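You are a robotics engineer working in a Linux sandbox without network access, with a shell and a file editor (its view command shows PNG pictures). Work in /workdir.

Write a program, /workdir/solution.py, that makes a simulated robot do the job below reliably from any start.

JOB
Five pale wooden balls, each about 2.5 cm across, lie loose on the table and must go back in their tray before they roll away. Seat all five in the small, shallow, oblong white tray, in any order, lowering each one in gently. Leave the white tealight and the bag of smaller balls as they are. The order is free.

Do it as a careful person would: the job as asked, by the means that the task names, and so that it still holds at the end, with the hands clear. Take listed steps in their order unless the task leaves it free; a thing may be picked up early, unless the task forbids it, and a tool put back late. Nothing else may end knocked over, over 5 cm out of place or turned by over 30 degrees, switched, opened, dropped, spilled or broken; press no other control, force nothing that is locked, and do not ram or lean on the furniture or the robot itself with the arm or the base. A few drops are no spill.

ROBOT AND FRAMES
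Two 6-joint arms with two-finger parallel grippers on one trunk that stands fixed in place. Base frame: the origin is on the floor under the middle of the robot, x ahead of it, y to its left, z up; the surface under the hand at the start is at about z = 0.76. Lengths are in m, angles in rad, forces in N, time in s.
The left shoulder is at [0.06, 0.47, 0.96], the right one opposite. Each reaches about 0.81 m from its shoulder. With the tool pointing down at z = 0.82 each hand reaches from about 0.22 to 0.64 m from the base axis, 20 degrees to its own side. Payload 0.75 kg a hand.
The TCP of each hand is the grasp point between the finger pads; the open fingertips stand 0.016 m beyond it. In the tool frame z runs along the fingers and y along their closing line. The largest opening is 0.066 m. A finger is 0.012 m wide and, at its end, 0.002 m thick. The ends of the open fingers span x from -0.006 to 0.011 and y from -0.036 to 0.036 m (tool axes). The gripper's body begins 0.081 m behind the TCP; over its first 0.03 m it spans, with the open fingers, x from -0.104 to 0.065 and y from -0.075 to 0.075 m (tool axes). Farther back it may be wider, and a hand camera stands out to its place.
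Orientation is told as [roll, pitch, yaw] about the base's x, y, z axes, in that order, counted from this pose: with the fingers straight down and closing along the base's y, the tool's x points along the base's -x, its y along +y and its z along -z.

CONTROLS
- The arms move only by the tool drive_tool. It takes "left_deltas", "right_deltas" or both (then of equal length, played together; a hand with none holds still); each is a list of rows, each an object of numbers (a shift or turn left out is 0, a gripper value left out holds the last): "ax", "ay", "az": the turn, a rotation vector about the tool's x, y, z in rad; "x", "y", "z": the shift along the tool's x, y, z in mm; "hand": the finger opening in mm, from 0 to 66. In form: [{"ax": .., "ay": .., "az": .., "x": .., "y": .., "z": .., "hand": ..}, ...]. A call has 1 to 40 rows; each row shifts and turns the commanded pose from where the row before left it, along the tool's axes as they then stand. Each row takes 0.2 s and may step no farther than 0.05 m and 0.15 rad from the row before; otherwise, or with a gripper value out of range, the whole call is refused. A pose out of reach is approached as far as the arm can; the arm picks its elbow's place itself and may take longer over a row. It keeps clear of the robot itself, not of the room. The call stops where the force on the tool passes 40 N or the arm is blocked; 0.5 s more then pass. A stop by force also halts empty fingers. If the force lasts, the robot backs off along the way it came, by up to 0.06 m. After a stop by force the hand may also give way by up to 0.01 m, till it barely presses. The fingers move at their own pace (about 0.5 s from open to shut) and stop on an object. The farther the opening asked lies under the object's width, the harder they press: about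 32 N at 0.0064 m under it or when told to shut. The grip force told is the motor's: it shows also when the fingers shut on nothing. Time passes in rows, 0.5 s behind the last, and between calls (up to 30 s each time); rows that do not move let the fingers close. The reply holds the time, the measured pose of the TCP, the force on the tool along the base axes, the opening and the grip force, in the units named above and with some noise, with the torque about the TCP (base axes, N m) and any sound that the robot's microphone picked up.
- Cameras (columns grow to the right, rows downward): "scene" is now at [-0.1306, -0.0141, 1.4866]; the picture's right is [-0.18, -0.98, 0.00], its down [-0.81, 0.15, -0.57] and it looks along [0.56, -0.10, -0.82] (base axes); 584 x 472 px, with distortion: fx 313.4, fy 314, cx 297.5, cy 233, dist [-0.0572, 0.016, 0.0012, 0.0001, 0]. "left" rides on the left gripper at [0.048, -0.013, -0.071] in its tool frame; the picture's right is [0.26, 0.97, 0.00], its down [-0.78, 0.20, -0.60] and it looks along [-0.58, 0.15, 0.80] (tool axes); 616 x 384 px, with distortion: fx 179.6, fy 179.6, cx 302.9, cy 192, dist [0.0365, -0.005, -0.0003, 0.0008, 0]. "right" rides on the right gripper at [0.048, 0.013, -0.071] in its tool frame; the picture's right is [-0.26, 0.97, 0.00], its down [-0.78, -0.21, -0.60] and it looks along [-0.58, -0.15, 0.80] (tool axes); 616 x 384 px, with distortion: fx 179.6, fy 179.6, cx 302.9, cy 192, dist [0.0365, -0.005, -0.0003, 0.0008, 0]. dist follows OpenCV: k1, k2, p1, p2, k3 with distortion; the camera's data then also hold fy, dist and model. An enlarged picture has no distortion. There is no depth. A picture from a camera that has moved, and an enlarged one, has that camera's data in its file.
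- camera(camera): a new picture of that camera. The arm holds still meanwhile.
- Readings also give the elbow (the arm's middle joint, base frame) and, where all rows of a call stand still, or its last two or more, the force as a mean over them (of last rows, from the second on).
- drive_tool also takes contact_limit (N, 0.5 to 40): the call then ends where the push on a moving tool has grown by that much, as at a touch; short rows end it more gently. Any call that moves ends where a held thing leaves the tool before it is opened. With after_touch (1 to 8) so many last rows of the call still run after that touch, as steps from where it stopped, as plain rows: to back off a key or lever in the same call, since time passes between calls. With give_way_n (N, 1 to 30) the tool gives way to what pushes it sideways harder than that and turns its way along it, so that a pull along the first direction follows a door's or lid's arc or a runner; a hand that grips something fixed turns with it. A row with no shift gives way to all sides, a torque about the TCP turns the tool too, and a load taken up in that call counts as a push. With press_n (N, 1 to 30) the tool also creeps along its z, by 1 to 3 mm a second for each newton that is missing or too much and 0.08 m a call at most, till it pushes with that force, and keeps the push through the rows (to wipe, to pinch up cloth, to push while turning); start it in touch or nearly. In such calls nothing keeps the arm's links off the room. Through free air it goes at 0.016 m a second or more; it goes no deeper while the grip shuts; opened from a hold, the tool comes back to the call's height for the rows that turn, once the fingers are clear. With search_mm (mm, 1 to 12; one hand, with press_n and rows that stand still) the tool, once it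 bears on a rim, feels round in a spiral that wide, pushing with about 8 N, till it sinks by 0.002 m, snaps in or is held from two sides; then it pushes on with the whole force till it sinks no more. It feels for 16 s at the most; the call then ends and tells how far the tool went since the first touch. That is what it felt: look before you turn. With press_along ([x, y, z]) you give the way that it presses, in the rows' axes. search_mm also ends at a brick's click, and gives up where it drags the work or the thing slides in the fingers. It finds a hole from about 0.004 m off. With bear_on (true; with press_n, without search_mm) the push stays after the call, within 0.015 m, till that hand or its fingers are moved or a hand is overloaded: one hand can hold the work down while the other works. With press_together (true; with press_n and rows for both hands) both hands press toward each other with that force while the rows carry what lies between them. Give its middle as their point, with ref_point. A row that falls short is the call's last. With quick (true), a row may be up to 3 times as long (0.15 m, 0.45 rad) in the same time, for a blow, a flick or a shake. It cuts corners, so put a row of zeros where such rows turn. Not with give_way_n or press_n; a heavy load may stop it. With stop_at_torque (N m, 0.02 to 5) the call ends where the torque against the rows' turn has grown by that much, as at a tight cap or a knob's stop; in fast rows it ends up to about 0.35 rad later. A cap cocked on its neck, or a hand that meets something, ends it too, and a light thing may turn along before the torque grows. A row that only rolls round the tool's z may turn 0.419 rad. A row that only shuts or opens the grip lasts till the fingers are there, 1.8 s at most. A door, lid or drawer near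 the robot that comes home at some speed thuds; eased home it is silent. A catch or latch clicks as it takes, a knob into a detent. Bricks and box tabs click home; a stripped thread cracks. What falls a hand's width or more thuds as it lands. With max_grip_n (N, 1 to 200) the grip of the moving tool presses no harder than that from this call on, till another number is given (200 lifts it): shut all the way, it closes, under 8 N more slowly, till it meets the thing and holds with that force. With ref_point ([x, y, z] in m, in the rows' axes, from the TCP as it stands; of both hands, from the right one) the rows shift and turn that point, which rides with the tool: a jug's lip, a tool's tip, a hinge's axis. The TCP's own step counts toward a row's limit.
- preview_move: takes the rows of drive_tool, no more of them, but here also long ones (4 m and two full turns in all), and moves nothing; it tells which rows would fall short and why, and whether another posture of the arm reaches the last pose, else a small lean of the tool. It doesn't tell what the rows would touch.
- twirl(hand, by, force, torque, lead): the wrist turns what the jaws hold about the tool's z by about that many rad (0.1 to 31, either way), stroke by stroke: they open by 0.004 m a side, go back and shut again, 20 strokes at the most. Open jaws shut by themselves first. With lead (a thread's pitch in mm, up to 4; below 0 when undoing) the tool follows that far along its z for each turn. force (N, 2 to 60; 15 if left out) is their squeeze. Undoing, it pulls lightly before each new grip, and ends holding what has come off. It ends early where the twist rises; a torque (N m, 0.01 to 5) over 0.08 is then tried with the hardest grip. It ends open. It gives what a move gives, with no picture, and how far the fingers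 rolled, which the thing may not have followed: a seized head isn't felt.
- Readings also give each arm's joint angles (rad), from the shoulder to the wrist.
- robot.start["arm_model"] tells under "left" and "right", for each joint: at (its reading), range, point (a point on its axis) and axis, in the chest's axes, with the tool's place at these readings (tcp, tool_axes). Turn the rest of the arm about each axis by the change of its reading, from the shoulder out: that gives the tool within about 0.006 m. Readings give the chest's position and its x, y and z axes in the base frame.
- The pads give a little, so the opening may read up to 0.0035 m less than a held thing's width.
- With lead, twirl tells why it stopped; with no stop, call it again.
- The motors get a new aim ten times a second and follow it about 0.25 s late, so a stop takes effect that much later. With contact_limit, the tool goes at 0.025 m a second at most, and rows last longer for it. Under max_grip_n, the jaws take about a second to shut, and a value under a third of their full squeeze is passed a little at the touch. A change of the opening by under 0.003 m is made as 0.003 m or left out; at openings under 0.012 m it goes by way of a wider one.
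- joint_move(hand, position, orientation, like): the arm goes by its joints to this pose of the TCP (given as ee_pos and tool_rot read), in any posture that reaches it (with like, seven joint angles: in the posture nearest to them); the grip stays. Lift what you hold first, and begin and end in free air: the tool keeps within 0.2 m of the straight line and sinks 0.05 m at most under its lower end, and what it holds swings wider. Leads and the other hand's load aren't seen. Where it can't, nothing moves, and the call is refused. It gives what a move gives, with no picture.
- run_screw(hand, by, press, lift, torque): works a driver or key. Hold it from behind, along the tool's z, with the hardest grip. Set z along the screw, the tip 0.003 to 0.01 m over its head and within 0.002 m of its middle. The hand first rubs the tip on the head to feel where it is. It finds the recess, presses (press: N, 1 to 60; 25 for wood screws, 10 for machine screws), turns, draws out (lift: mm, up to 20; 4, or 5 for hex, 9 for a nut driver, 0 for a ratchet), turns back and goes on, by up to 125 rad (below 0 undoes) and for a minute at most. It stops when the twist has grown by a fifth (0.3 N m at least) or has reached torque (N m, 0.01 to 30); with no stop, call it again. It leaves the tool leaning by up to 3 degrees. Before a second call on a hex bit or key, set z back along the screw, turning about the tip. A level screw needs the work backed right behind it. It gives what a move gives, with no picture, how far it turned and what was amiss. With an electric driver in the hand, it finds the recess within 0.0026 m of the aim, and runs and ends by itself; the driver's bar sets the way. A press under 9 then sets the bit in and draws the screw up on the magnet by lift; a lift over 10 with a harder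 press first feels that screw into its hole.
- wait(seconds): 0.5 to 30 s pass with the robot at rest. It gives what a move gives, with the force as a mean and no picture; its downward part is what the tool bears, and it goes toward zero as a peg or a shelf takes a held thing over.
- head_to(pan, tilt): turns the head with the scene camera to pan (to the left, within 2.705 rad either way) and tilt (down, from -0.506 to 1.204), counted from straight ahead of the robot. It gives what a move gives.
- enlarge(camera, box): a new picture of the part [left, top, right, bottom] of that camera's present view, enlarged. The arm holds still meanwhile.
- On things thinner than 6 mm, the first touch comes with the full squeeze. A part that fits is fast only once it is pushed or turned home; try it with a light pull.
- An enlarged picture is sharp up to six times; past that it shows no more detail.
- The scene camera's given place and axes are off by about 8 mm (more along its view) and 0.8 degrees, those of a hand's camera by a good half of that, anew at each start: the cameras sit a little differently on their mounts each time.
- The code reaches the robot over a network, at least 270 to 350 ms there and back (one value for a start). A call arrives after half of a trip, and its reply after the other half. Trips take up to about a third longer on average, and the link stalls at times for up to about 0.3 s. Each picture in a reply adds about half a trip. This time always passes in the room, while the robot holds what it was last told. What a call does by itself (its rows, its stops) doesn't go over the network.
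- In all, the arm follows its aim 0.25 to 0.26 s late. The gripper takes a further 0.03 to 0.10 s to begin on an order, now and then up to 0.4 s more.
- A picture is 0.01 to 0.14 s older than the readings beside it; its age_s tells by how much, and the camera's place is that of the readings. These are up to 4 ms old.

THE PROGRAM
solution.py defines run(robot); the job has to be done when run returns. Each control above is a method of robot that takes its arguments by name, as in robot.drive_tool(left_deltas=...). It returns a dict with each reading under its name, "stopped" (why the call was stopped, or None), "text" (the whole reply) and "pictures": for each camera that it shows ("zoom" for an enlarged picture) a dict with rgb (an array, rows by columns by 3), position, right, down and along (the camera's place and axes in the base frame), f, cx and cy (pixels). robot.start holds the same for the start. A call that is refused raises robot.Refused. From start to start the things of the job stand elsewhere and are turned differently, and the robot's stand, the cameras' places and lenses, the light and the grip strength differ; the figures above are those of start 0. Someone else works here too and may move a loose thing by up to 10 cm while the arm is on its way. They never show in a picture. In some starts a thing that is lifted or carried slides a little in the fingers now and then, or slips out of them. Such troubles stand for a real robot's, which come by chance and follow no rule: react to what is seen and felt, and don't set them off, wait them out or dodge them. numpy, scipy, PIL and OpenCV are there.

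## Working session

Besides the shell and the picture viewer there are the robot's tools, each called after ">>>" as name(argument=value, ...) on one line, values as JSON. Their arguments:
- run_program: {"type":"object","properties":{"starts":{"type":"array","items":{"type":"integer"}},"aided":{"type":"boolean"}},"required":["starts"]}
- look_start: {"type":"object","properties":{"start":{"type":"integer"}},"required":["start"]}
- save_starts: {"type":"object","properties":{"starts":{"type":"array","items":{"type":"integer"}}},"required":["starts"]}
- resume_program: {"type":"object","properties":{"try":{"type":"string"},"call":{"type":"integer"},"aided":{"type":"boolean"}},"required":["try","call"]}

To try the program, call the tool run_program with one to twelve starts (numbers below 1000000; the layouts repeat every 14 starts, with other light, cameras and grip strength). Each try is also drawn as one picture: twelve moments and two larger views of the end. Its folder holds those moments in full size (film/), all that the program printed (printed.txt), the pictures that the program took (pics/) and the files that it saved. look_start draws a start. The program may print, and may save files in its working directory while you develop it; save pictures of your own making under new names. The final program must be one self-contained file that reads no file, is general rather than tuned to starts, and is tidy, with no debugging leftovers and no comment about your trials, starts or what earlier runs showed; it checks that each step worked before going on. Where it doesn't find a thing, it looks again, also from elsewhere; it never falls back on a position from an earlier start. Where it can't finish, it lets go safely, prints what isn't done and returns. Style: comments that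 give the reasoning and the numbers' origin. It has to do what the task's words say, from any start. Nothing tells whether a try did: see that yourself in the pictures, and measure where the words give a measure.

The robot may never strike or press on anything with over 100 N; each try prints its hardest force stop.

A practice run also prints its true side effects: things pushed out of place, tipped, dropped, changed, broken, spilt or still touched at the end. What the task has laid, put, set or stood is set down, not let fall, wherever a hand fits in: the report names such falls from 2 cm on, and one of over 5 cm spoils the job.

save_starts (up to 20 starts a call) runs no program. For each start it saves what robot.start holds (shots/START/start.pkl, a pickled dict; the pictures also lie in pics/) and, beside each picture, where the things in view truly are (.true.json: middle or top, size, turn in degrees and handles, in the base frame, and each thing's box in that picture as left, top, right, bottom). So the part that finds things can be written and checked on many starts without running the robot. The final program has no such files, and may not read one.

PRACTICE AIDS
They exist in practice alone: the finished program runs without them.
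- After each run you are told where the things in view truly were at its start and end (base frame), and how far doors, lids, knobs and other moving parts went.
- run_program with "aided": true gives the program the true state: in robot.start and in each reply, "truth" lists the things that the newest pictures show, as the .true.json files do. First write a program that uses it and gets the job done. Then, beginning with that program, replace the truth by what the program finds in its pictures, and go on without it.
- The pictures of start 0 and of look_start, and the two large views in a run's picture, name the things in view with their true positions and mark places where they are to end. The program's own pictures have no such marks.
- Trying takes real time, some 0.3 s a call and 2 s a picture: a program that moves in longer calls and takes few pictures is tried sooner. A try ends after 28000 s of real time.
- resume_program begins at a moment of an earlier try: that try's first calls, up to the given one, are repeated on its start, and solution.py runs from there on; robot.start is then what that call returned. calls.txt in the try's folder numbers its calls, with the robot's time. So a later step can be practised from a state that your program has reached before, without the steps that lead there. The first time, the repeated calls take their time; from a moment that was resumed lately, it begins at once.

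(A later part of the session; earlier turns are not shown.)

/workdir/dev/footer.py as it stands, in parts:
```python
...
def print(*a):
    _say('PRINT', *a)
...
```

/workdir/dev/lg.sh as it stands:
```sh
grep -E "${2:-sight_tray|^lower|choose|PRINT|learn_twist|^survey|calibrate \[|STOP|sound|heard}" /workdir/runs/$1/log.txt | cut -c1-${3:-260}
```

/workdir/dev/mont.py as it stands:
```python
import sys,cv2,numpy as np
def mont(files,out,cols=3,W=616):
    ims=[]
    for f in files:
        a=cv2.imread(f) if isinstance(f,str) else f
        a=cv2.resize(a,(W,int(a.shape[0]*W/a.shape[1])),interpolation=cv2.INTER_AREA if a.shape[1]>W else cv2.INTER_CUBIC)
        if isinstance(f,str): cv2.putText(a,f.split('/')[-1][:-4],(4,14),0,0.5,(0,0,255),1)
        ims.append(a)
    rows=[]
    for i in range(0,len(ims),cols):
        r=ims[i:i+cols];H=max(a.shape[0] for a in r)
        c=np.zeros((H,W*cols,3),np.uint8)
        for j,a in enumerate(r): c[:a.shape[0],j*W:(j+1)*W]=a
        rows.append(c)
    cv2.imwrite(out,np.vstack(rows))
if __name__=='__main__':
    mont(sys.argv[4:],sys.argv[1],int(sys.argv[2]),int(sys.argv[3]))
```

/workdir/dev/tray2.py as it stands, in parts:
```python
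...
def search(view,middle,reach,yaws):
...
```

```bash
cd /workdir/dev && sh lg.sh 013_start68 'FAULT|PRINT|^survey|choose|sight_ball|learn_tw|^lower' 290 | sed 's/FAULT move \([0-9]*\) \([a-zA-Z]*\).*/FAULT move \1 \2/; s/ tea \[.*//; s/ seated .*//' | grep -v '^sight_ball' | head -90
```

```text
survey [v7] tray ([431.9, 72.5], 114.4) loose [[366.2, 198.7], [287.7, -4.2], [274.4, 88.7], [392.1, -293.8], [343.5, -192.1]]
choose [v7] ('left', [366.2, 198.7, 772.5], None)
FAULT move 0 wall
learn_twist [v12] [-0.  -0.2  0.6]
FAULT put at [495.5, 69.8, 771.8]
lower [v16] at [495.5, 69.8, 771.8] lean 10 roll -9
survey [v21] tray ([431.9, 72.4], 114.3) loose [[287.7, -4.2], [274.3, 88.7], [392.2, -293.8], [343.5, -192.1], [488.2, 74.3]]
choose [v21] ('left', [287.7, -4.2, 772.5], None)
FAULT move 1 drop
learn_twist [v24] [ 0.5  0.1 -1.2]
FAULT drop at row 6
FAULT dropped [0.3658, 0.0538, 0.819] | off [-57.0, -45.5, 0.9] 2.0
PRINT Trying again: the ball slipped out of the fingers.
survey [v32] tray ([432.0, 72.4], 114.3) loose [[338.9, 42.0], [274.3, 88.6], [392.2, -293.8], [343.6, -192.1], [488.2, 74.3]]
choose [v32] ('left', [338.9, 42.0, 772.5], None)
FAULT move 2 ballmoved
FAULT shift [-82.9, 28.4, 0.0]
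learn_twist [v35] [ 0.8 -0.4  1.6]
lower [v41] at [418.1, 114.0, 773.4] lean 10 roll 3
survey [v46] tray ([432.0, 72.4], 114.3) loose [[338.9, 41.9], [392.2, -293.8], [343.5, -192.1], [488.2, 74.3]]
choose [v46] ('left', [338.9, 41.9, 772.5], None)
FAULT move 3 traymoved
learn_twist [v49] [ 0.1 -0.7  0.9]
PRINT Trying again: the ball has been moved.
survey [v54] tray ([432.0, 72.4], 114.3) loose [[338.9, 42.0], [392.2, -293.8], [343.5, -192.0], [488.2, 74.3]]
choose [v54] ('right', [392.2, -293.8, 772.5], None)
FAULT move 4 tealight
learn_twist [v59] [-1.  -3.8  5.5]
FAULT put at [317.0, -126.9, 771.8]
lower [v63] at [317.0, -126.9, 771.8] lean 5 roll 4
survey [v68] tray ([432.0, 72.3], 114.3) loose [[338.9, 42.0], [343.5, -192.1], [313.7, -114.8], [488.2, 74.3]]
choose [v68] ('right', [338.9, 42.0, 772.5], None)
FAULT move 5 droprim
learn_twist [v71] [-0.2 -3.   6.8]
lower [v77] at [447.9, 30.7, 774.0] lean 20 roll 0
survey [v82] tray ([432.7, 73.4], 114.5) loose [[343.5, -192.1], [313.7, -114.7], [488.0, 74.3]]
choose [v82] ('right', [343.5, -192.1, 772.5], None)
FAULT move 6 pair
learn_twist [v85] [-0.1 -2.8  8.1]
FAULT put at [332.2, -142.8, 771.1]
lower [v89] at [332.2, -142.8, 771.1] lean 5 roll -4
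survey [v94] tray ([432.6, 73.4], 114.5) loose [[333.5, -129.0], [313.2, -109.1], [488.1, 74.3]]
choose [v94] ('left', [333.5, -129.0, 772.5], None)
FAULT move 7 None
learn_twist [v97] [-0.2  0.7  1. ]
PRINT Trying again: the ball is no longer where it was.
survey [v105] tray ([432.6, 73.4], 114.5) loose [[333.5, -129.0], [313.3, -109.2], [488.2, 74.3]]
choose [v105] ('right', [333.5, -129.0, 772.5], None)
FAULT move 8 None
learn_twist [v108] [-0.4 -1.7  7.4]
lower [v114] at [414.0, 78.8, 774.0] lean 25 roll 6
survey [v119] tray ([432.8, 73.5], 114.4) loose [[313.2, -108.8], [488.1, 74.3]]
choose [v119] ('right', [313.2, -108.8, 772.5], None)
FAULT move 9 None
learn_twist [v122] [ 0.6 -3.   9.4]
lower [v128] at [444.1, 67.0, 774.5] lean 30 roll -7
survey [v133] tray ([430.3, 77.8], 114.6) loose [[488.0, 74.3]]
choose [v133] ('left', [488.0, 74.3, 772.5], None)
FAULT move 10 None
learn_twist [v136] [0.  1.  2.1]
PRINT Trying again: the ball is no longer where it was.
survey [v144] tray ([430.3, 77.8], 114.6) loose [[488.0, 74.3]]
choose [v144] ('left', [488.0, 74.3, 772.5], None)
FAULT move 11 None
learn_twist [v147] [-0.6  0.1  2.3]
PRINT Looking again: the tray is not clearly seen where it was.
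survey [v159] tray ([429.2, 79.2], 114.6) loose [[488.0, 74.3]]
lower [v162] at [440.0, 92.3, 778.1] lean 5 roll -4
survey [v167] tray ([428.9, 82.9], 114.5) loose [[488.2, 74.4]]
choose [v167] ('left', [488.2, 74.4, 772.5], None)
FAULT move 12 None
learn_twist [v170] [0.  0.4 1.4]
PRINT Trying again: the ball has been moved.
survey [v175] tray ([428.9, 82.9], 114.5) loose [[488.1, 74.4]]
choose [v175] ('left', [488.1, 74.4, 772.5], None)
FAULT move 13 None
learn_twist [v178] [0.2 0.8 1.2]
PRINT Trying again: the ball is no longer where it was.
survey [v186] tray ([428.9, 82.9], 114.5) loose [[488.1, 74.4]]
choose [v186] ('right', [488.1, 74.4, 772.5], None)
FAULT move 14 None
PRINT Trying again: the ball is no longer where it was.
survey [v192] tray ([428.9, 82.9], 114.5) loose [[488.2, 74.4]]
choose [v192] ('right', [488.2, 74.4, 772.5], None)
FAULT move 15 None
learn_twist [v195] [-1.6 -4.9  6. ]
PRINT Trying again: the ball has been moved.
survey [v200] tray ([428.9, 82.9], 114.5) loose [[488.1, 74.4]]
choose [v200] ('right', [488.1, 74.4, 772.5], None)
FAULT move 16 None
```

```bash
cd /workdir/dev && sh lg.sh 013_start68 'FAULT move|PRINT|choose|sight_ball|sight_tray' 250 | sed 's/FAULT move \([0-9]*\) \([a-zA-Z]*\).*/FAULT move \1 \2/' | awk '/FAULT move 7 /,/FAULT move 8 /; /FAULT move 10 /,0' | cut -c1-220; python3 vw.py 013_start68 134 135 136 139 140 150 151 168 170
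```

```text
FAULT move 7 None
sight_ball [v95] [339.8, -134.3, 770.9] vs expected [6.2, 3.1, -1.6] tool [18.7, 41.6, 70.8] err [5.8, 0.7, -1.1] arcs [(0.93, 1.0), (0.88, 1.0)]
sight_ball [v96] [340.0, -134.2, 769.1] vs expected [0.2, 0.1, -1.8] tool [38.0, 9.6, 74.5] err [6.0, 0.8, -2.9] arcs [(1.0, 1.0)]
sight_ball [v97] [339.2, -134.3, 770.0] vs expected [-0.8, -0.1, 0.9] tool [20.3, 3.0, 39.0] err [5.2, 0.7, -2.0] arcs [(0.89, 1.0)]
sight_ball [v98] [338.6, -134.3, 769.5] vs expected [-0.3, -0.0, -0.0] tool [14.6, 5.5, 32.3] err [4.6, 0.7, -2.5] arcs [(0.85, 1.0)]
sight_ball [v99] [338.4, -134.1, 769.9] vs expected [-0.2, 0.2, 0.3] tool [8.7, -1.3, 21.2] err [4.4, 0.9, -2.1] arcs [(0.78, 1.0)]
PRINT Trying again: the ball is no longer where it was.
choose [v105] ('right', [333.5, -129.0, 772.5], None)
FAULT move 8 None
FAULT move 10 None
sight_ball [v134] [497.6, 67.0, 770.7] vs expected [14.1, -2.7, -1.8] tool [-31.6, 12.1, 77.7] err [2.6, 0.0, -1.3] arcs [(1.0, 1.0), (1.0, 1.0), (0.96, 0.99), (0.71, 0.86), (0.64, 0.65)]
sight_ball [v135] [497.7, 67.9, 769.8] vs expected [0.1, 0.9, -1.0] tool [5.4, 12.5, 80.6] err [2.7, 0.9, -2.2] arcs [(1.0, 1.0)]
sight_ball [v136] [497.6, 68.1, 770.5] vs expected [-0.1, 0.2, 0.8] tool [7.4, 5.4, 43.5] err [2.6, 1.1, -1.5] arcs [(0.88, 1.0)]
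sight_ball [v137] [497.8, 69.1, 770.0] vs expected [-0.0, 0.3, -0.3] tool [6.4, 3.8, 36.5] err [2.8, 2.1, -2.0] arcs [(0.85, 1.0)]
sight_ball [v138] [497.8, 69.0, 770.0] vs expected [-0.1, -0.1, 0.0] tool [4.4, 1.5, 20.9] err [2.8, 2.0, -2.0] arcs [(0.79, 0.9)]
PRINT Trying again: the ball is no longer where it was.
choose [v144] ('left', [488.0, 74.3, 772.5], None)
FAULT move 11 None
sight_ball [v145] [452.6, 69.0, 774.3] vs expected [-35.4, -5.3, 1.8] tool [24.9, 29.4, 80.6] err [1.6, 3.0, -1.7] arcs [(1.0, 1.0), (0.64, 0.64)]
sight_ball [v146] [454.0, 68.0, 773.3] vs expected [1.4, -1.0, -1.1] tool [6.6, 10.2, 79.5] err [3.0, 2.0, -2.7] arcs [(1.0, 1.0)]
sight_ball [v147] [453.7, 68.0, 774.4] vs expected [-0.3, 0.0, 1.2] tool [5.2, 4.2, 43.4] err [2.7, 2.0, -1.6] arcs [(1.0, 1.0)]
sight_ball [v148] [453.0, 66.9, 774.9] vs expected [-1.5, -0.8, -0.3] tool [6.1, 2.3, 38.3] err [2.0, 0.9, -1.1] arcs [(1.0, 1.0)]
sight_ball [v149] [452.9, 66.8, 774.8] vs expected [-0.2, -0.1, -0.0] tool [0.9, -1.4, 14.7] err [1.9, 0.8, -1.2] arcs [(1.0, 1.0)]
sight_ball [v150] [452.4, 67.2, 774.7] vs expected [-0.5, 0.3, -0.1] tool [0.8, -1.3, 4.4] err [1.4, 1.2, -1.3] arcs [(1.0, 1.0)]
sight_ball [v151] [453.2, 66.4, 774.7] vs expected [0.8, -0.8, 0.0] tool [-0.1, -2.7, 34.8] err [1.2, 0.4, -1.3] arcs [(1.0, 1.0)]
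sight_ball [v152] [452.5, 67.0, 774.9] vs expected [-0.7, 0.6, 0.1] tool [3.6, 2.0, 19.4] err [0.5, 1.0, -1.1] arcs [(1.0, 1.0)]
sight_ball [v153] [452.7, 67.3, 774.6] vs expected [0.2, 0.4, -0.3] tool [3.2, 0.4, 6.2] err [0.7, 1.3, -1.4] arcs [(1.0, 1.0)]
sight_tray [v154] [False  True] vs expected [38.1, 1.9, -0.6] -0.8 err [-0.9, 0.7, 1.5] -0.2 ev [(3, -0.25), (2, -0.23), (16, 0.65), (2, 0.26), (4, 0.33), (0, 0), (7, -0.01), (0, 0)] balls []
PRINT Looking again: the tray is not clearly seen where it was.
sight_tray [v160] [False  True] vs expected [40.7, -2.2, -0.0] -0.8 err [0.6, -2.0, 2.0] -0.2 ev [(1, 0.58), (2, 0.73), (13, 0.72), (2, -0.5), (3, -0.21), (0, 0), (7, -0.32), (0, 0)] balls []
sight_tray [v161] [False  True] vs expected [4.4, -5.7, -0.7] -1.5 err [-2.4, 9.0, 1.3] -1.7 ev [(15, -0.25), (2, -0.29), (34, 0.68), (2, 0.05), (15, -0.24), (2, 0.0), (3, 0.35), (2, -0.25)] balls [[-54.5, 6.4], [1.4, 12
choose [v167] ('left', [488.2, 74.4, 772.5], None)
FAULT move 12 None
sight_ball [v168] [438.9, 91.8, 773.8] vs expected [-13.9, 24.3, 1.3] tool [-15.8, 32.2, 84.6] err [0.9, 0.8, -2.2] arcs [(1.0, 1.0), (0.9, 1.0), (0.75, 0.9), (0.56, 0.65), (0.43, 0.46)]
sight_ball [v169] [439.7, 90.7, 773.6] vs expected [0.8, -1.1, -0.1] tool [2.9, 0.8, 78.3] err [1.7, -0.3, -2.4] arcs [(0.97, 1.0), (0.51, 0.57)]
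sight_ball [v170] [439.4, 91.8, 774.7] vs expected [-0.2, 1.1, 1.1] tool [3.0, 0.9, 43.0] err [1.4, 0.8, -1.3] arcs [(0.97, 1.0)]
PRINT Trying again: the ball has been moved.
choose [v175] ('left', [488.1, 74.4, 772.5], None)
FAULT move 13 None
sight_ball [v176] [498.4, 68.7, 770.4] vs expected [10.4, -5.7, -2.1] tool [-17.1, 20.5, 94.0] err [3.4, 1.7, -1.6] arcs [(0.94, 1.0), (0.72, 0.92), (0.49, 0.49)]
sight_ball [v177] [499.1, 69.1, 769.7] vs expected [0.7, 0.4, -0.7] tool [11.7, 15.5, 74.5] err [4.1, 2.1, -2.3] arcs [(0.92, 1.0)]
sight_ball [v178] [498.5, 69.0, 770.4] vs expected [-0.7, -0.1, 0.7] tool [6.5, 8.0, 44.0] err [3.5, 2.0, -1.6] arcs [(0.81, 1.0)]
sight_ball [v179] [498.3, 68.9, 771.3] vs expected [0.2, -0.1, 1.4] tool [5.6, 4.3, 33.3] err [3.3, 1.9, -0.7] arcs [(0.78, 1.0)]
sight_ball [v180] [497.8, 69.2, 770.1] vs expected [-0.5, 0.3, -1.3] tool [3.6, 4.3, 22.5] err [2.8, 2.2, -1.9] arcs [(0.74, 0.81)]
PRINT Trying again: the ball is no longer where it was.
choose [v186] ('right', [488.1, 74.4, 772.5], None)
FAULT move 14 None
PRINT Trying again: the ball is no longer where it was.
choose [v192] ('right', [488.2, 74.4, 772.5], None)
FAULT move 15 None
sight_ball [v193] [438.0, 37.6, 776.0] vs expected [-50.2, -36.9, 3.5] tool [65.6, -52.1, 21.1] err [-6.0, 2.6, 0.0] arcs [(0.43, 0.43)]
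sight_ball [v194] [434.0, 42.0, 776.9] vs expected [-3.9, 4.4, 0.9] tool [47.6, -17.2, 66.1] err [-10.0, 7.0, 0.9] arcs [(1.0, 1.0)]
sight_ball [v195] [435.9, 39.8, 777.3] vs expected [1.9, -2.2, 0.3] tool [18.4, -12.3, 35.7] err [-8.1, 4.8, 1.3] arcs [(1.0, 1.0)]
PRINT Trying again: the ball has been moved.
choose [v200] ('right', [488.1, 74.4, 772.5], None)
FAULT move 16 None
PRINT Trying again: the ball is no longer where it was.
choose [v206] None
choose [v219] None
choose [v232] None
PRINT Not done: 4 of the five balls are seen in the tray, and 1 on the table could not be moved there.
```

View /workdir/tmp.png

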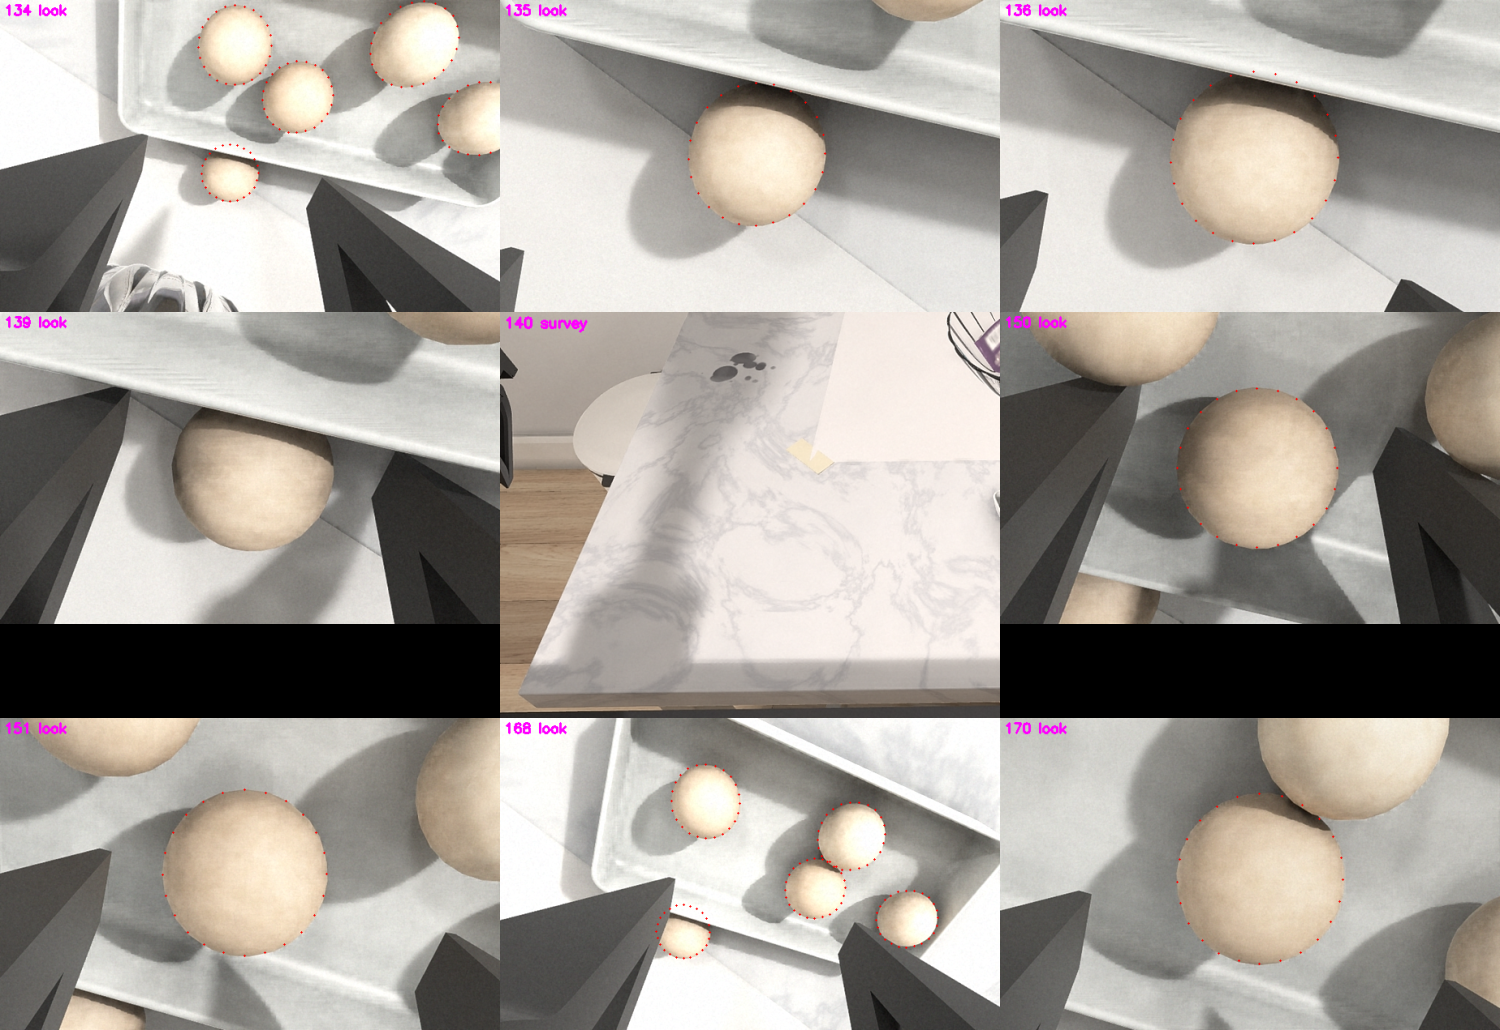

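```bash
cd /workdir/dev && python3 - <<'EOF'
import glob,re,numpy as np
D={0:[],1:[],2:[],3:[]}
for f in glob.glob('../runs/01[012]*/log.txt'):
    k=0
    for l in open(f):
        if l.startswith('choose'): k=0
        if l.startswith('sight_ball'):
            v=np.array(eval(re.search(r'vs expected (\[.*?\])',l).group(1))); D[min(k,3)].append([np.hypot(*v[:2]),abs(v[2])]); k+=1
for k in D: print(k,len(D[k]),np.percentile(D[k],[50,90,99,100],axis=0).T.round(1).tolist())
EOF
for r in 66 67 69; do echo == $r; sh lg.sh 013_start$r 'FAULT|PRINT|^survey|choose|^lower|STOP' 290 | sed 's/FAULT move \([0-9]*\) \([a-zA-Z]*\).*/FAULT move \1 \2/; s/ tea \[.*//; s/ seated .*//' | cut -c1-170; done
```

```text
0 135 [[4.0, 13.5, 22.0, 27.0], [1.4, 3.5, 4.8, 4.9]]
1 135 [[1.4, 3.3, 5.2, 5.5], [0.7, 1.8, 2.5, 3.3]]
2 135 [[0.9, 2.4, 4.5, 5.1], [0.3, 0.8, 1.5, 2.9]]
3 441 [[0.4, 0.9, 1.7, 2.4], [0.3, 0.8, 1.8, 3.5]]
== 66
survey [v7] tray ([402.4, 140.2], 127.7) loose [[425.2, 300.4], [364.6, 254.6], [300.6, -12.5], [495.5, -111.6], [373.7, -172.5]]
choose [v7] ('left', [425.2, 300.4, 772.5], None)
FAULT move 0 wall
FAULT put at [463.1, 140.4, 771.9]
lower [v16] at [463.1, 140.4, 771.9] lean 5 roll -5
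survey [v21] tray ([402.4, 140.2], 127.6) loose [[364.6, 254.6], [300.7, -12.5], [495.6, -111.6], [373.8, -172.5], [465.3, 143.0]]
choose [v21] ('left', [364.6, 254.6, 772.5], None)
FAULT move 1 drop
FAULT drop at row 3
FAULT dropped [0.3728, 0.1873, 0.8181] | off [-2.6, 22.9, 0.4] 2.3
PRINT Trying again: the ball slipped out of the fingers.
survey [v38] tray ([402.4, 140.2], 127.7) loose [[369.1, 232.2], [300.6, -12.5], [495.5, -111.6], [373.7, -172.5], [465.2, 142.9]]
choose [v38] ('left', [300.6, -12.5, 772.5], None)
FAULT move 2 ballmoved
FAULT shift [30.3, 83.2, 0.0]
PRINT Trying again: the ball is no longer where it was.
survey [v44] tray ([402.4, 140.2], 127.6) loose [[369.2, 232.3], [300.6, -12.5], [495.5, -111.6], [373.8, -172.5], [465.3, 142.9]]
choose [v44] ('left', [300.6, -12.5, 772.5], None)
FAULT move 3 traymoved
FAULT tray shift [-58.7, 36.1, 0.0]
PRINT Looking again: the tray is not clearly seen where it was.
survey [v56] tray ([402.4, 140.2], 127.6) loose [[369.1, 232.3], [495.5, -111.6], [373.8, -172.5], [465.2, 142.9]]
lower [v59] at [396.4, 135.3, 777.8] lean 10 roll -0
survey [v64] tray ([403.6, 139.3], 127.7) loose [[369.1, 232.2], [495.6, -111.7], [373.8, -172.5], [465.3, 143.0]]
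choose [v64] ('left', [369.1, 232.2, 772.5], None)
FAULT move 4 tealight
FAULT put at [316.4, -101.6, 773.0]
lower [v71] at [316.4, -101.6, 773.0] lean 20 roll -14
survey [v76] tray ([403.6, 139.3], 127.6) loose [[495.5, -111.6], [373.8, -172.5], [327.4, -100.6], [465.2, 142.9]]
choose [v76] ('left', [327.4, -100.6, 772.5], None)
FAULT move 5 droprim
FAULT drop at row 19
FAULT dropped [0.3648, 0.1384, 0.8263] | off [-7.5, -23.7, 0.5] 2.8
PRINT Trying again: the ball slipped out of the fingers.
survey [v90] tray ([403.6, 139.3], 127.6) loose [[357.6, 93.5], [495.5, -111.6], [373.8, -172.5], [465.2, 142.9]]
choose [v90] ('left', [357.6, 93.5, 772.5], None)
FAULT move 6 pair
FAULT put at [473.8, 163.8, 773.3]
lower [v97] at [473.8, 163.8, 773.3] lean 5 roll 4
survey [v102] tray ([403.6, 139.3], 127.6) loose [[495.5, -111.6], [481.3, 168.3], [373.7, -172.5], [465.3, 143.0]]
choose [v102] ('left', [481.3, 168.3, 772.5], None)
FAULT move 7 None
lower [v111] at [429.4, 93.2, 776.7] lean 10 roll -0
survey [v116] tray ([402.1, 136.5], 126.8) loose [[495.5, -111.6], [373.8, -172.5], [465.3, 142.9]]
choose [v116] ('left', [465.3, 142.9, 772.5], None)
FAULT move 8 None
lower [v125] at [366.4, 175.2, 776.0] lean 5 roll 0
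survey [v130] tray ([402.7, 136.0], 126.8) loose [[495.5, -111.6], [373.7, -172.5]]
choose [v130] ('right', [495.5, -111.6, 772.5], 'left')
FAULT move 9 None
lower [v139] at [351.7, 4.7, 771.1] lean 10 roll -0
survey [v144] tray ([402.7, 136.0], 126.8) loose [[359.3, -1.5], [373.8, -172.5]]
choose [v144] ('left', [359.3, -1.5, 772.5], None)
FAULT move 10 None
lower [v153] at [363.5, 146.1, 777.6] lean 5 roll 5
survey [v158] tray ([399.2, 139.4], 127.5) loose [[373.8, -172.5]]
choose [v158] ('right', [373.8, -172.5, 772.5], 'left')
FAULT move 11 None
lower [v165] at [350.6, -11.9, 770.8] lean 10 roll -0
survey [v170] tray ([399.4, 139.2], 127.4) loose [[360.6, -16.6]]
choose [v170] ('left', [360.6, -16.6, 772.5], None)
FAULT move 12 None
lower [v182] at [408.2, 108.7, 778.3] lean 5 roll -4
survey [v187] tray ([401.7, 141.4], 127.4) loose []
choose [v187] None
PRINT All five balls lie in the tray.
== 67
survey [v7] tray ([389.1, -64.2], 8.7) loose [[422.7, 70.7], [420.5, 161.2], [267.3, 5.2], [454.7, -215.6], [316.1, -325.4]]
choose [v7] ('right', [267.3, 5.2, 772.5], None)
FAULT move 0 wall
FAULT put at [489.3, -43.5, 770.0]
lower [v16] at [489.3, -43.5, 770.0] lean 10 roll 5
survey [v21] tray ([389.1, -64.2], 8.7) loose [[422.7, 70.7], [420.5, 161.2], [454.7, -215.5], [316.0, -325.4], [475.8, -48.4]]
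choose [v21] ('right', [454.7, -215.5, 772.5], None)
FAULT move 1 drop
FAULT drop at row 6
FAULT dropped [0.4077, -0.1308, 0.8155] | off [45.7, -60.4, -0.6] 5.8
PRINT Trying again: the ball slipped out of the fingers.
survey [v32] tray ([389.1, -64.2], 8.6) loose [[422.7, 70.7], [420.5, 161.2], [419.7, -167.8], [316.1, -325.4], [475.9, -48.4]]
choose [v32] ('right', [419.7, -167.8, 772.5], None)
FAULT move 2 ballmoved
FAULT shift [79.4, -5.2, 0.0]
PRINT Trying again: the ball is no longer where it was.
survey [v38] tray ([389.1, -64.3], 8.6) loose [[422.7, 70.7], [420.5, 161.2], [419.8, -167.9], [316.1, -325.4], [476.0, -48.4]]
choose [v38] ('right', [419.8, -167.9, 772.5], None)
FAULT move 3 traymoved
FAULT tray shift [-9.6, -22.2, 0.0]
lower [v47] at [349.9, -65.2, 772.8] lean 5 roll 2
survey [v52] tray ([390.6, -67.2], 9.7) loose [[422.7, 70.7], [420.5, 161.2], [316.0, -325.4], [476.0, -48.4]]
choose [v52] ('right', [316.0, -325.4, 772.5], None)
FAULT move 4 tealight
FAULT put at [399.1, -136.7, 768.8]
lower [v59] at [399.1, -136.7, 768.8] lean 10 roll 5
survey [v64] tray ([390.5, -67.2], 9.7) loose [[422.7, 70.7], [420.5, 161.2], [389.6, -143.5], [476.0, -48.5]]
choose [v64] ('right', [389.6, -143.5, 772.5], None)
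FAULT move 5 droprim
FAULT drop at row 4
FAULT dropped [0.4344, -0.0538, 0.8156] | off [-20.6, -4.9, -1.1] 0.5
PRINT Trying again: the ball slipped out of the fingers.
survey [v76] tray ([390.5, -67.2], 9.7) loose [[422.7, 70.7], [420.5, 161.2], [475.8, -48.5]]
choose [v76] ('left', [422.7, 70.7, 772.5], None)
FAULT move 6 pair
FAULT put at [438.5, 194.6, 773.5]
lower [v85] at [438.5, 194.6, 773.5] lean 5 roll 4
survey [v90] tray ([390.6, -67.2], 9.7) loose [[424.3, 188.0], [420.5, 161.4], [475.9, -48.5]]
choose [v90] ('left', [420.5, 161.4, 772.5], None)
FAULT move 7 None
PRINT Looking again: something is in the way under the ball.
survey [v104] tray ([390.6, -67.2], 9.7) loose [[476.0, -48.5]]
lower [v107] at [422.7, -44.8, 775.0] lean 20 roll 5
survey [v112] tray ([388.5, -70.5], 9.7) loose [[424.3, 188.0], [476.0, -48.3]]
choose [v112] ('left', [424.3, 188.0, 772.5], None)
FAULT move 8 None
lower [v121] at [431.0, -71.7, 774.4] lean 25 roll 0
survey [v126] tray ([385.0, -74.5], 9.0) loose [[479.0, -48.6]]
choose [v126] ('right', [479.0, -48.6, 772.5], None)
FAULT move 9 None
lower [v135] at [362.6, -89.1, 772.9] lean 10 roll -7
survey [v140] tray ([385.5, -72.9], 9.0) loose []
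choose [v140] None
PRINT All five balls lie in the tray.
== 69
survey [v7] tray ([435.1, -24.2], 99.1) loose [[414.0, 253.1], [384.9, 197.4], [345.4, -4.8], [446.3, -306.0], [316.8, -127.4]]
choose [v7] ('left', [414.0, 253.1, 772.5], None)
FAULT move 0 wall
FAULT put at [489.0, -62.6, 771.8]
lower [v19] at [489.0, -62.6, 771.8] lean 35 roll -24
survey [v24] tray ([434.4, -24.2], 99.0) loose [[384.9, 197.4], [345.3, -4.8], [446.2, -306.0], [316.8, -127.4], [491.3, -56.6]]
choose [v24] ('left', [384.9, 197.4, 772.5], None)
FAULT move 1 drop
FAULT drop at row 6
FAULT dropped [0.4106, 0.08, 0.819] | off [-20.1, 80.9, -0.8] 18.2
PRINT Trying again: the ball slipped out of the fingers.
survey [v35] tray ([434.4, -24.1], 99.0) loose [[400.8, 140.9], [345.4, -4.8], [446.3, -306.0], [316.8, -127.4], [491.4, -56.7]]
choose [v35] ('left', [400.8, 140.9, 772.5], None)
FAULT move 2 ballmoved
FAULT shift [-16.8, -89.9, 0.0]
PRINT Trying again: the ball has been moved.
survey [v43] tray ([434.4, -24.2], 99.0) loose [[400.8, 140.9], [345.4, -4.8], [446.4, -306.0], [316.8, -127.4], [491.3, -56.6]]
choose [v43] ('left', [400.8, 140.9, 772.5], None)
FAULT move 3 traymoved
FAULT tray shift [-52.1, 60.6, 0.0]
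PRINT Looking again: the tray is not clearly seen where it was.
survey [v55] tray ([434.4, -24.1], 99.0) loose [[345.3, -4.8], [446.3, -306.0], [316.8, -127.4], [491.4, -56.6]]
lower [v58] at [430.3, -35.6, 775.9] lean 20 roll -5
survey [v63] tray ([437.0, -21.3], 99.1) loose [[345.4, -4.8], [446.3, -306.0], [316.9, -127.4], [491.3, -56.7]]
choose [v63] ('left', [345.4, -4.8, 772.5], None)
FAULT move 4 tealight
FAULT put at [344.2, -188.6, 772.5]
lower [v70] at [344.2, -188.6, 772.5] lean 40 roll -27
survey [v75] tray ([437.0, -21.3], 99.1) loose [[446.4, -306.0], [352.7, -175.1], [316.9, -127.4], [491.4, -56.7]]
choose [v75] ('right', [446.4, -306.0, 772.5], None)
FAULT move 5 droprim
FAULT drop at row 16
FAULT dropped [0.4355, -0.0932, 0.8165] | off [0.4, -24.2, -1.8] 7.0
PRINT Trying again: the ball slipped out of the fingers.
survey [v88] tray ([437.0, -21.3], 99.1) loose [[438.7, -134.1], [352.8, -175.1], [316.8, -127.4], [491.4, -56.7]]
choose [v88] ('right', [316.8, -127.4, 772.5], None)
FAULT move 6 pair
FAULT put at [440.2, -113.7, 771.9]
lower [v95] at [440.2, -113.7, 771.9] lean 10 roll -9
survey [v100] tray ([436.6, -19.0], 98.7) loose [[352.7, -175.0], [438.7, -134.0], [447.3, -107.7], [491.5, -56.7]]
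choose [v100] ('right', [438.7, -134.0, 772.5], None)
FAULT move 7 None
lower [v109] at [443.0, -76.2, 775.8] lean 5 roll -4
survey [v114] tray ([437.0, -19.1], 98.7) loose [[352.7, -175.1], [447.3, -107.7], [491.5, -56.7]]
choose [v114] ('right', [352.7, -175.1, 772.5], None)
FAULT move 8 None
lower [v123] at [430.5, 19.4, 775.5] lean 15 roll -4
survey [v128] tray ([434.1, -16.4], 98.7) loose [[447.3, -107.7], [492.1, -56.6]]
choose [v128] ('right', [447.3, -107.7, 772.5], None)
FAULT move 9 None
lower [v140] at [419.9, -65.7, 775.1] lean 5 roll 4
survey [v145] tray ([433.9, -16.4], 98.8) loose [[492.0, -56.6]]
choose [v145] ('right', [492.0, -56.6, 772.5], None)
FAULT move 10 None
PRINT Trying again: the ball has been moved.
survey [v153] tray ([433.9, -16.4], 98.7) loose [[492.0, -56.6]]
choose [v153] ('right', [492.0, -56.6, 772.5], None)
FAULT move 11 None
lower [v162] at [407.0, 2.5, 775.0] lean 5 roll 4
survey [v167] tray ([434.6, -20.1], 98.7) loose []
choose [v167] None
PRINT All five balls lie in the tray.
```

```bash
cd /workdir/dev && awk '/FAULT move 7 /,/FAULT move 8 /' ../runs/013_start67/log.txt | cut -c1-260 | grep -v sight_ball; grep '^survey \[v90' ../runs/013_start67/log.txt; python3 vw.py 013_start67 97 98 99 103 104 106
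```

```text
FAULT move 7 None [[0.438, 0.193, 0.772], [0.434, 0.166, 0.772], [0.351, -0.067, 0.776], [0.393, -0.068, 0.776], [0.49, -0.045, 0.772]]
    218 352.6 open_to left 1 [0.2954, 0.4919, 1.0011] F6 0.0443 0.0 
    219 356.5 approach left 15 [0.4198, 0.1422, 0.8623] F20 0.0443 0.1  | off [4.0, -1.2, -2.9] 1.1
    221 359.1 approach left 6 [0.437, 0.1675, 0.8479] F5 0.0443 0.0  | off [1.4, 0.8, -2.1] 0.3
    223 361.7 approach left 6 [0.4342, 0.1637, 0.8165] F9 0.0443 0.1  | off [-1.5, -1.7, 2.3] 0.3
learn_twist [v93] [ 0.6 -2.  -6.4]
    225 363.6 pick left 3 [0.4342, 0.1658, 0.8059] F8 0.0443 0.0  | off [-0.8, -1.0, -0.1] 0.4
    227 365.3 pick left 2 [0.4352, 0.1664, 0.7912] F8 0.0443 0.0  | off [0.1, -0.1, -0.3] 0.2
    229 367.6 pick left 5 [0.4359, 0.1658, 0.7785] F9 0.0443 0.1  | off [0.2, -0.9, -0.7] 0.4
    231 369.6 pick left 1 [0.4321, 0.1646, 0.7774] F15 0.0233 18.5 
    232 371.9 carry left 7 [0.4337, 0.1682, 0.817] F10 0.0233 18.8  | off [1.8, 3.6, -0.6] 0.4
    233 377.1 carry left 22 [0.4127, -0.0479, 0.8165] F29 0.0233 18.8  | off [4.4, 3.0, -1.0] 0.8
sight_tray [v97] [ True  True] vs expected [-7.8, -0.9, 0.4] -1.6 err [-5.7, 1.8, -0.6] -0.9 ev [(10, 0.29), (2, 0.56), (30, 0.72), (0, 0), (5, 0.54), (2, 0.61), (9, 0.67), (0, 0)] balls [[-50.2, 4.4], [-7.3, -4.5]]
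    235 379.4 carry left 4 [0.4463, -0.0412, 0.8176] F33 0.0233 19.3  | off [1.7, -0.7, -0.0] 0.4
sight_tray [v98] [ True  True] vs expected [-0.2, 1.4, 0.5] -0.3 err [-5.9, 3.2, -0.0] -1.2 ev [(7, 0.51), (2, 0.65), (22, 0.7), (0, 0), (0, 0), (0, 0), (12, 0.62), (0, 0)] balls [[-8.5, -4.6]]
check_held [v99] [3.9, 0.0, 6.2]
    238 381.8 lower left 3 [0.4455, -0.0399, 0.8084] F10 0.0233 19.1  | off [0.7, -0.0, -0.1] 0.2
    239 383.6 lower left 5 [0.4441, -0.0368, 0.7966] F17 0.0233 18.8  | off [-0.4, 3.2, -1.9] 0.7
    240 385.2 lower left 4 [0.4451, -0.0449, 0.7958] F11 0.0233 18.6  | off [-0.0, -5.2, 6.3] 1.3
    241 386.2 lower left 1 [0.445, -0.0449, 0.7956] F1 0.0233 18.7 
PRINT Looking again: something is in the way under the ball.
    242 387.8 carry left 4 [0.4435, -0.0454, 0.8192] F9 0.0233 18.7  | off [-1.4, -0.5, 2.2] 0.3
    243 393.6 carry left 25 [0.3442, 0.2004, 0.8201] F17 0.0233 18.6  | off [-0.8, -0.9, 3.2] 0.7
survey [v104] tray ([390.6, -67.2], 9.7) loose [[476.0, -48.5]] seated [[-7.6, -4.1], [-49.6, 4.4]] tea [ 0.356 -0.146  0.775]
    249 408.3 carry left 24 [0.4017, -0.0518, 0.814] F29 0.0233 19.0  | off [0.7, 1.5, -3.0] 0.7
sight_tray [v105] [ True  True] vs expected [0.7, -0.3, -0.3] -2.0 err [-5.0, 1.5, -1.3] -1.4 ev [(11, 0.23), (2, 0.35), (33, 0.72), (2, 0.56), (15, 0.58), (2, 0.22), (5, 0.47), (0, 0)] balls [[-50.5, 4.1], [-7.6, -4.4]]
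    251 410.6 carry left 4 [0.4299, -0.0437, 0.8163] F31 0.0233 18.6  | off [0.1, 0.2, -0.7] 0.3
sight_tray [v106] [ True  True] vs expected [-0.4, 0.9, 0.6] 0.6 err [-5.4, 2.3, -0.7] -0.8 ev [(9, 0.46), (2, 0.58), (27, 0.67), (0, 0), (0, 0), (0, 0), (13, 0.65), (0, 0)] balls [[-8.5, -4.6], [-51.7, 4.3]]
check_held [v107] [3.9, 0.0, 6.2]
    254 412.8 lower left 2 [0.4301, -0.043, 0.8088] F10 0.0233 18.6  | off [0.6, -0.3, 0.3] 0.3
    255 414.4 lower left 4 [0.4296, -0.042, 0.7996] F10 0.0233 18.8  | off [0.1, 0.7, 1.2] 0.5
    256 416.2 lower left 5 [0.4299, -0.042, 0.7903] F21 0.0233 18.8  | off [0.6, 0.8, 0.8] 0.1
    257 418.0 lower left 5 [0.4304, -0.0433, 0.7825] F8 0.0233 19.1  | off [1.0, -0.6, 3.1] 0.7
    258 419.0 lower left 1 [0.4304, -0.0433, 0.7824] F16 0.0231 19.0 
    259 420.2 open_to left 1 [0.4311, -0.043, 0.7832] F9 0.032 0.0 
    260 421.6 lower left 3 [0.4306, -0.0432, 0.7891] F9 0.0322 0.1  | off [0.4, 0.3, -3.3] 0.6
    261 423.9 lower left 7 [0.4282, -0.043, 0.824] F10 0.0322 0.0  | off [-2.1, 0.5, 1.6] 0.2
lower [v107] at [422.7, -44.8, 775.0] lean 20 roll 5
    262 425.3 rise left 3 [0.4281, -0.0436, 0.8677] F9 0.0322 0.1  | off [-0.1, -0.6, -1.7] 0.0
    263 430.1 park left 20 [0.2969, 0.4902, 0.997] F10 0.0322 0.0  | off [-3.6, 0.3, -3.0] 1.6
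survey [v112] tray ([388.5, -70.5], 9.7) loose [[424.3, 188.0], [476.0, -48.3]] seated [[-5.1, -3.6], [34.3, 16.7], [-47.2, 5.0]] tea [ 0.357 -0.144  0.775]
choose [v112] ('left', [424.3, 188.0, 772.5], None)
FAULT move 8 None [[0.438, 0.193, 0.772], [0.43, -0.044, 0.776], [0.351, -0.069, 0.776], [0.394, -0.071, 0.776], [0.49, -0.045, 0.772]]
survey [v90] tray ([390.6, -67.2], 9.7) loose [[424.3, 188.0], [420.5, 161.4], [475.9, -48.5]] seated [[-7.6, -4.1], [-49.5, 4.4]] tea [ 0.357 -0.144  0.775]
```

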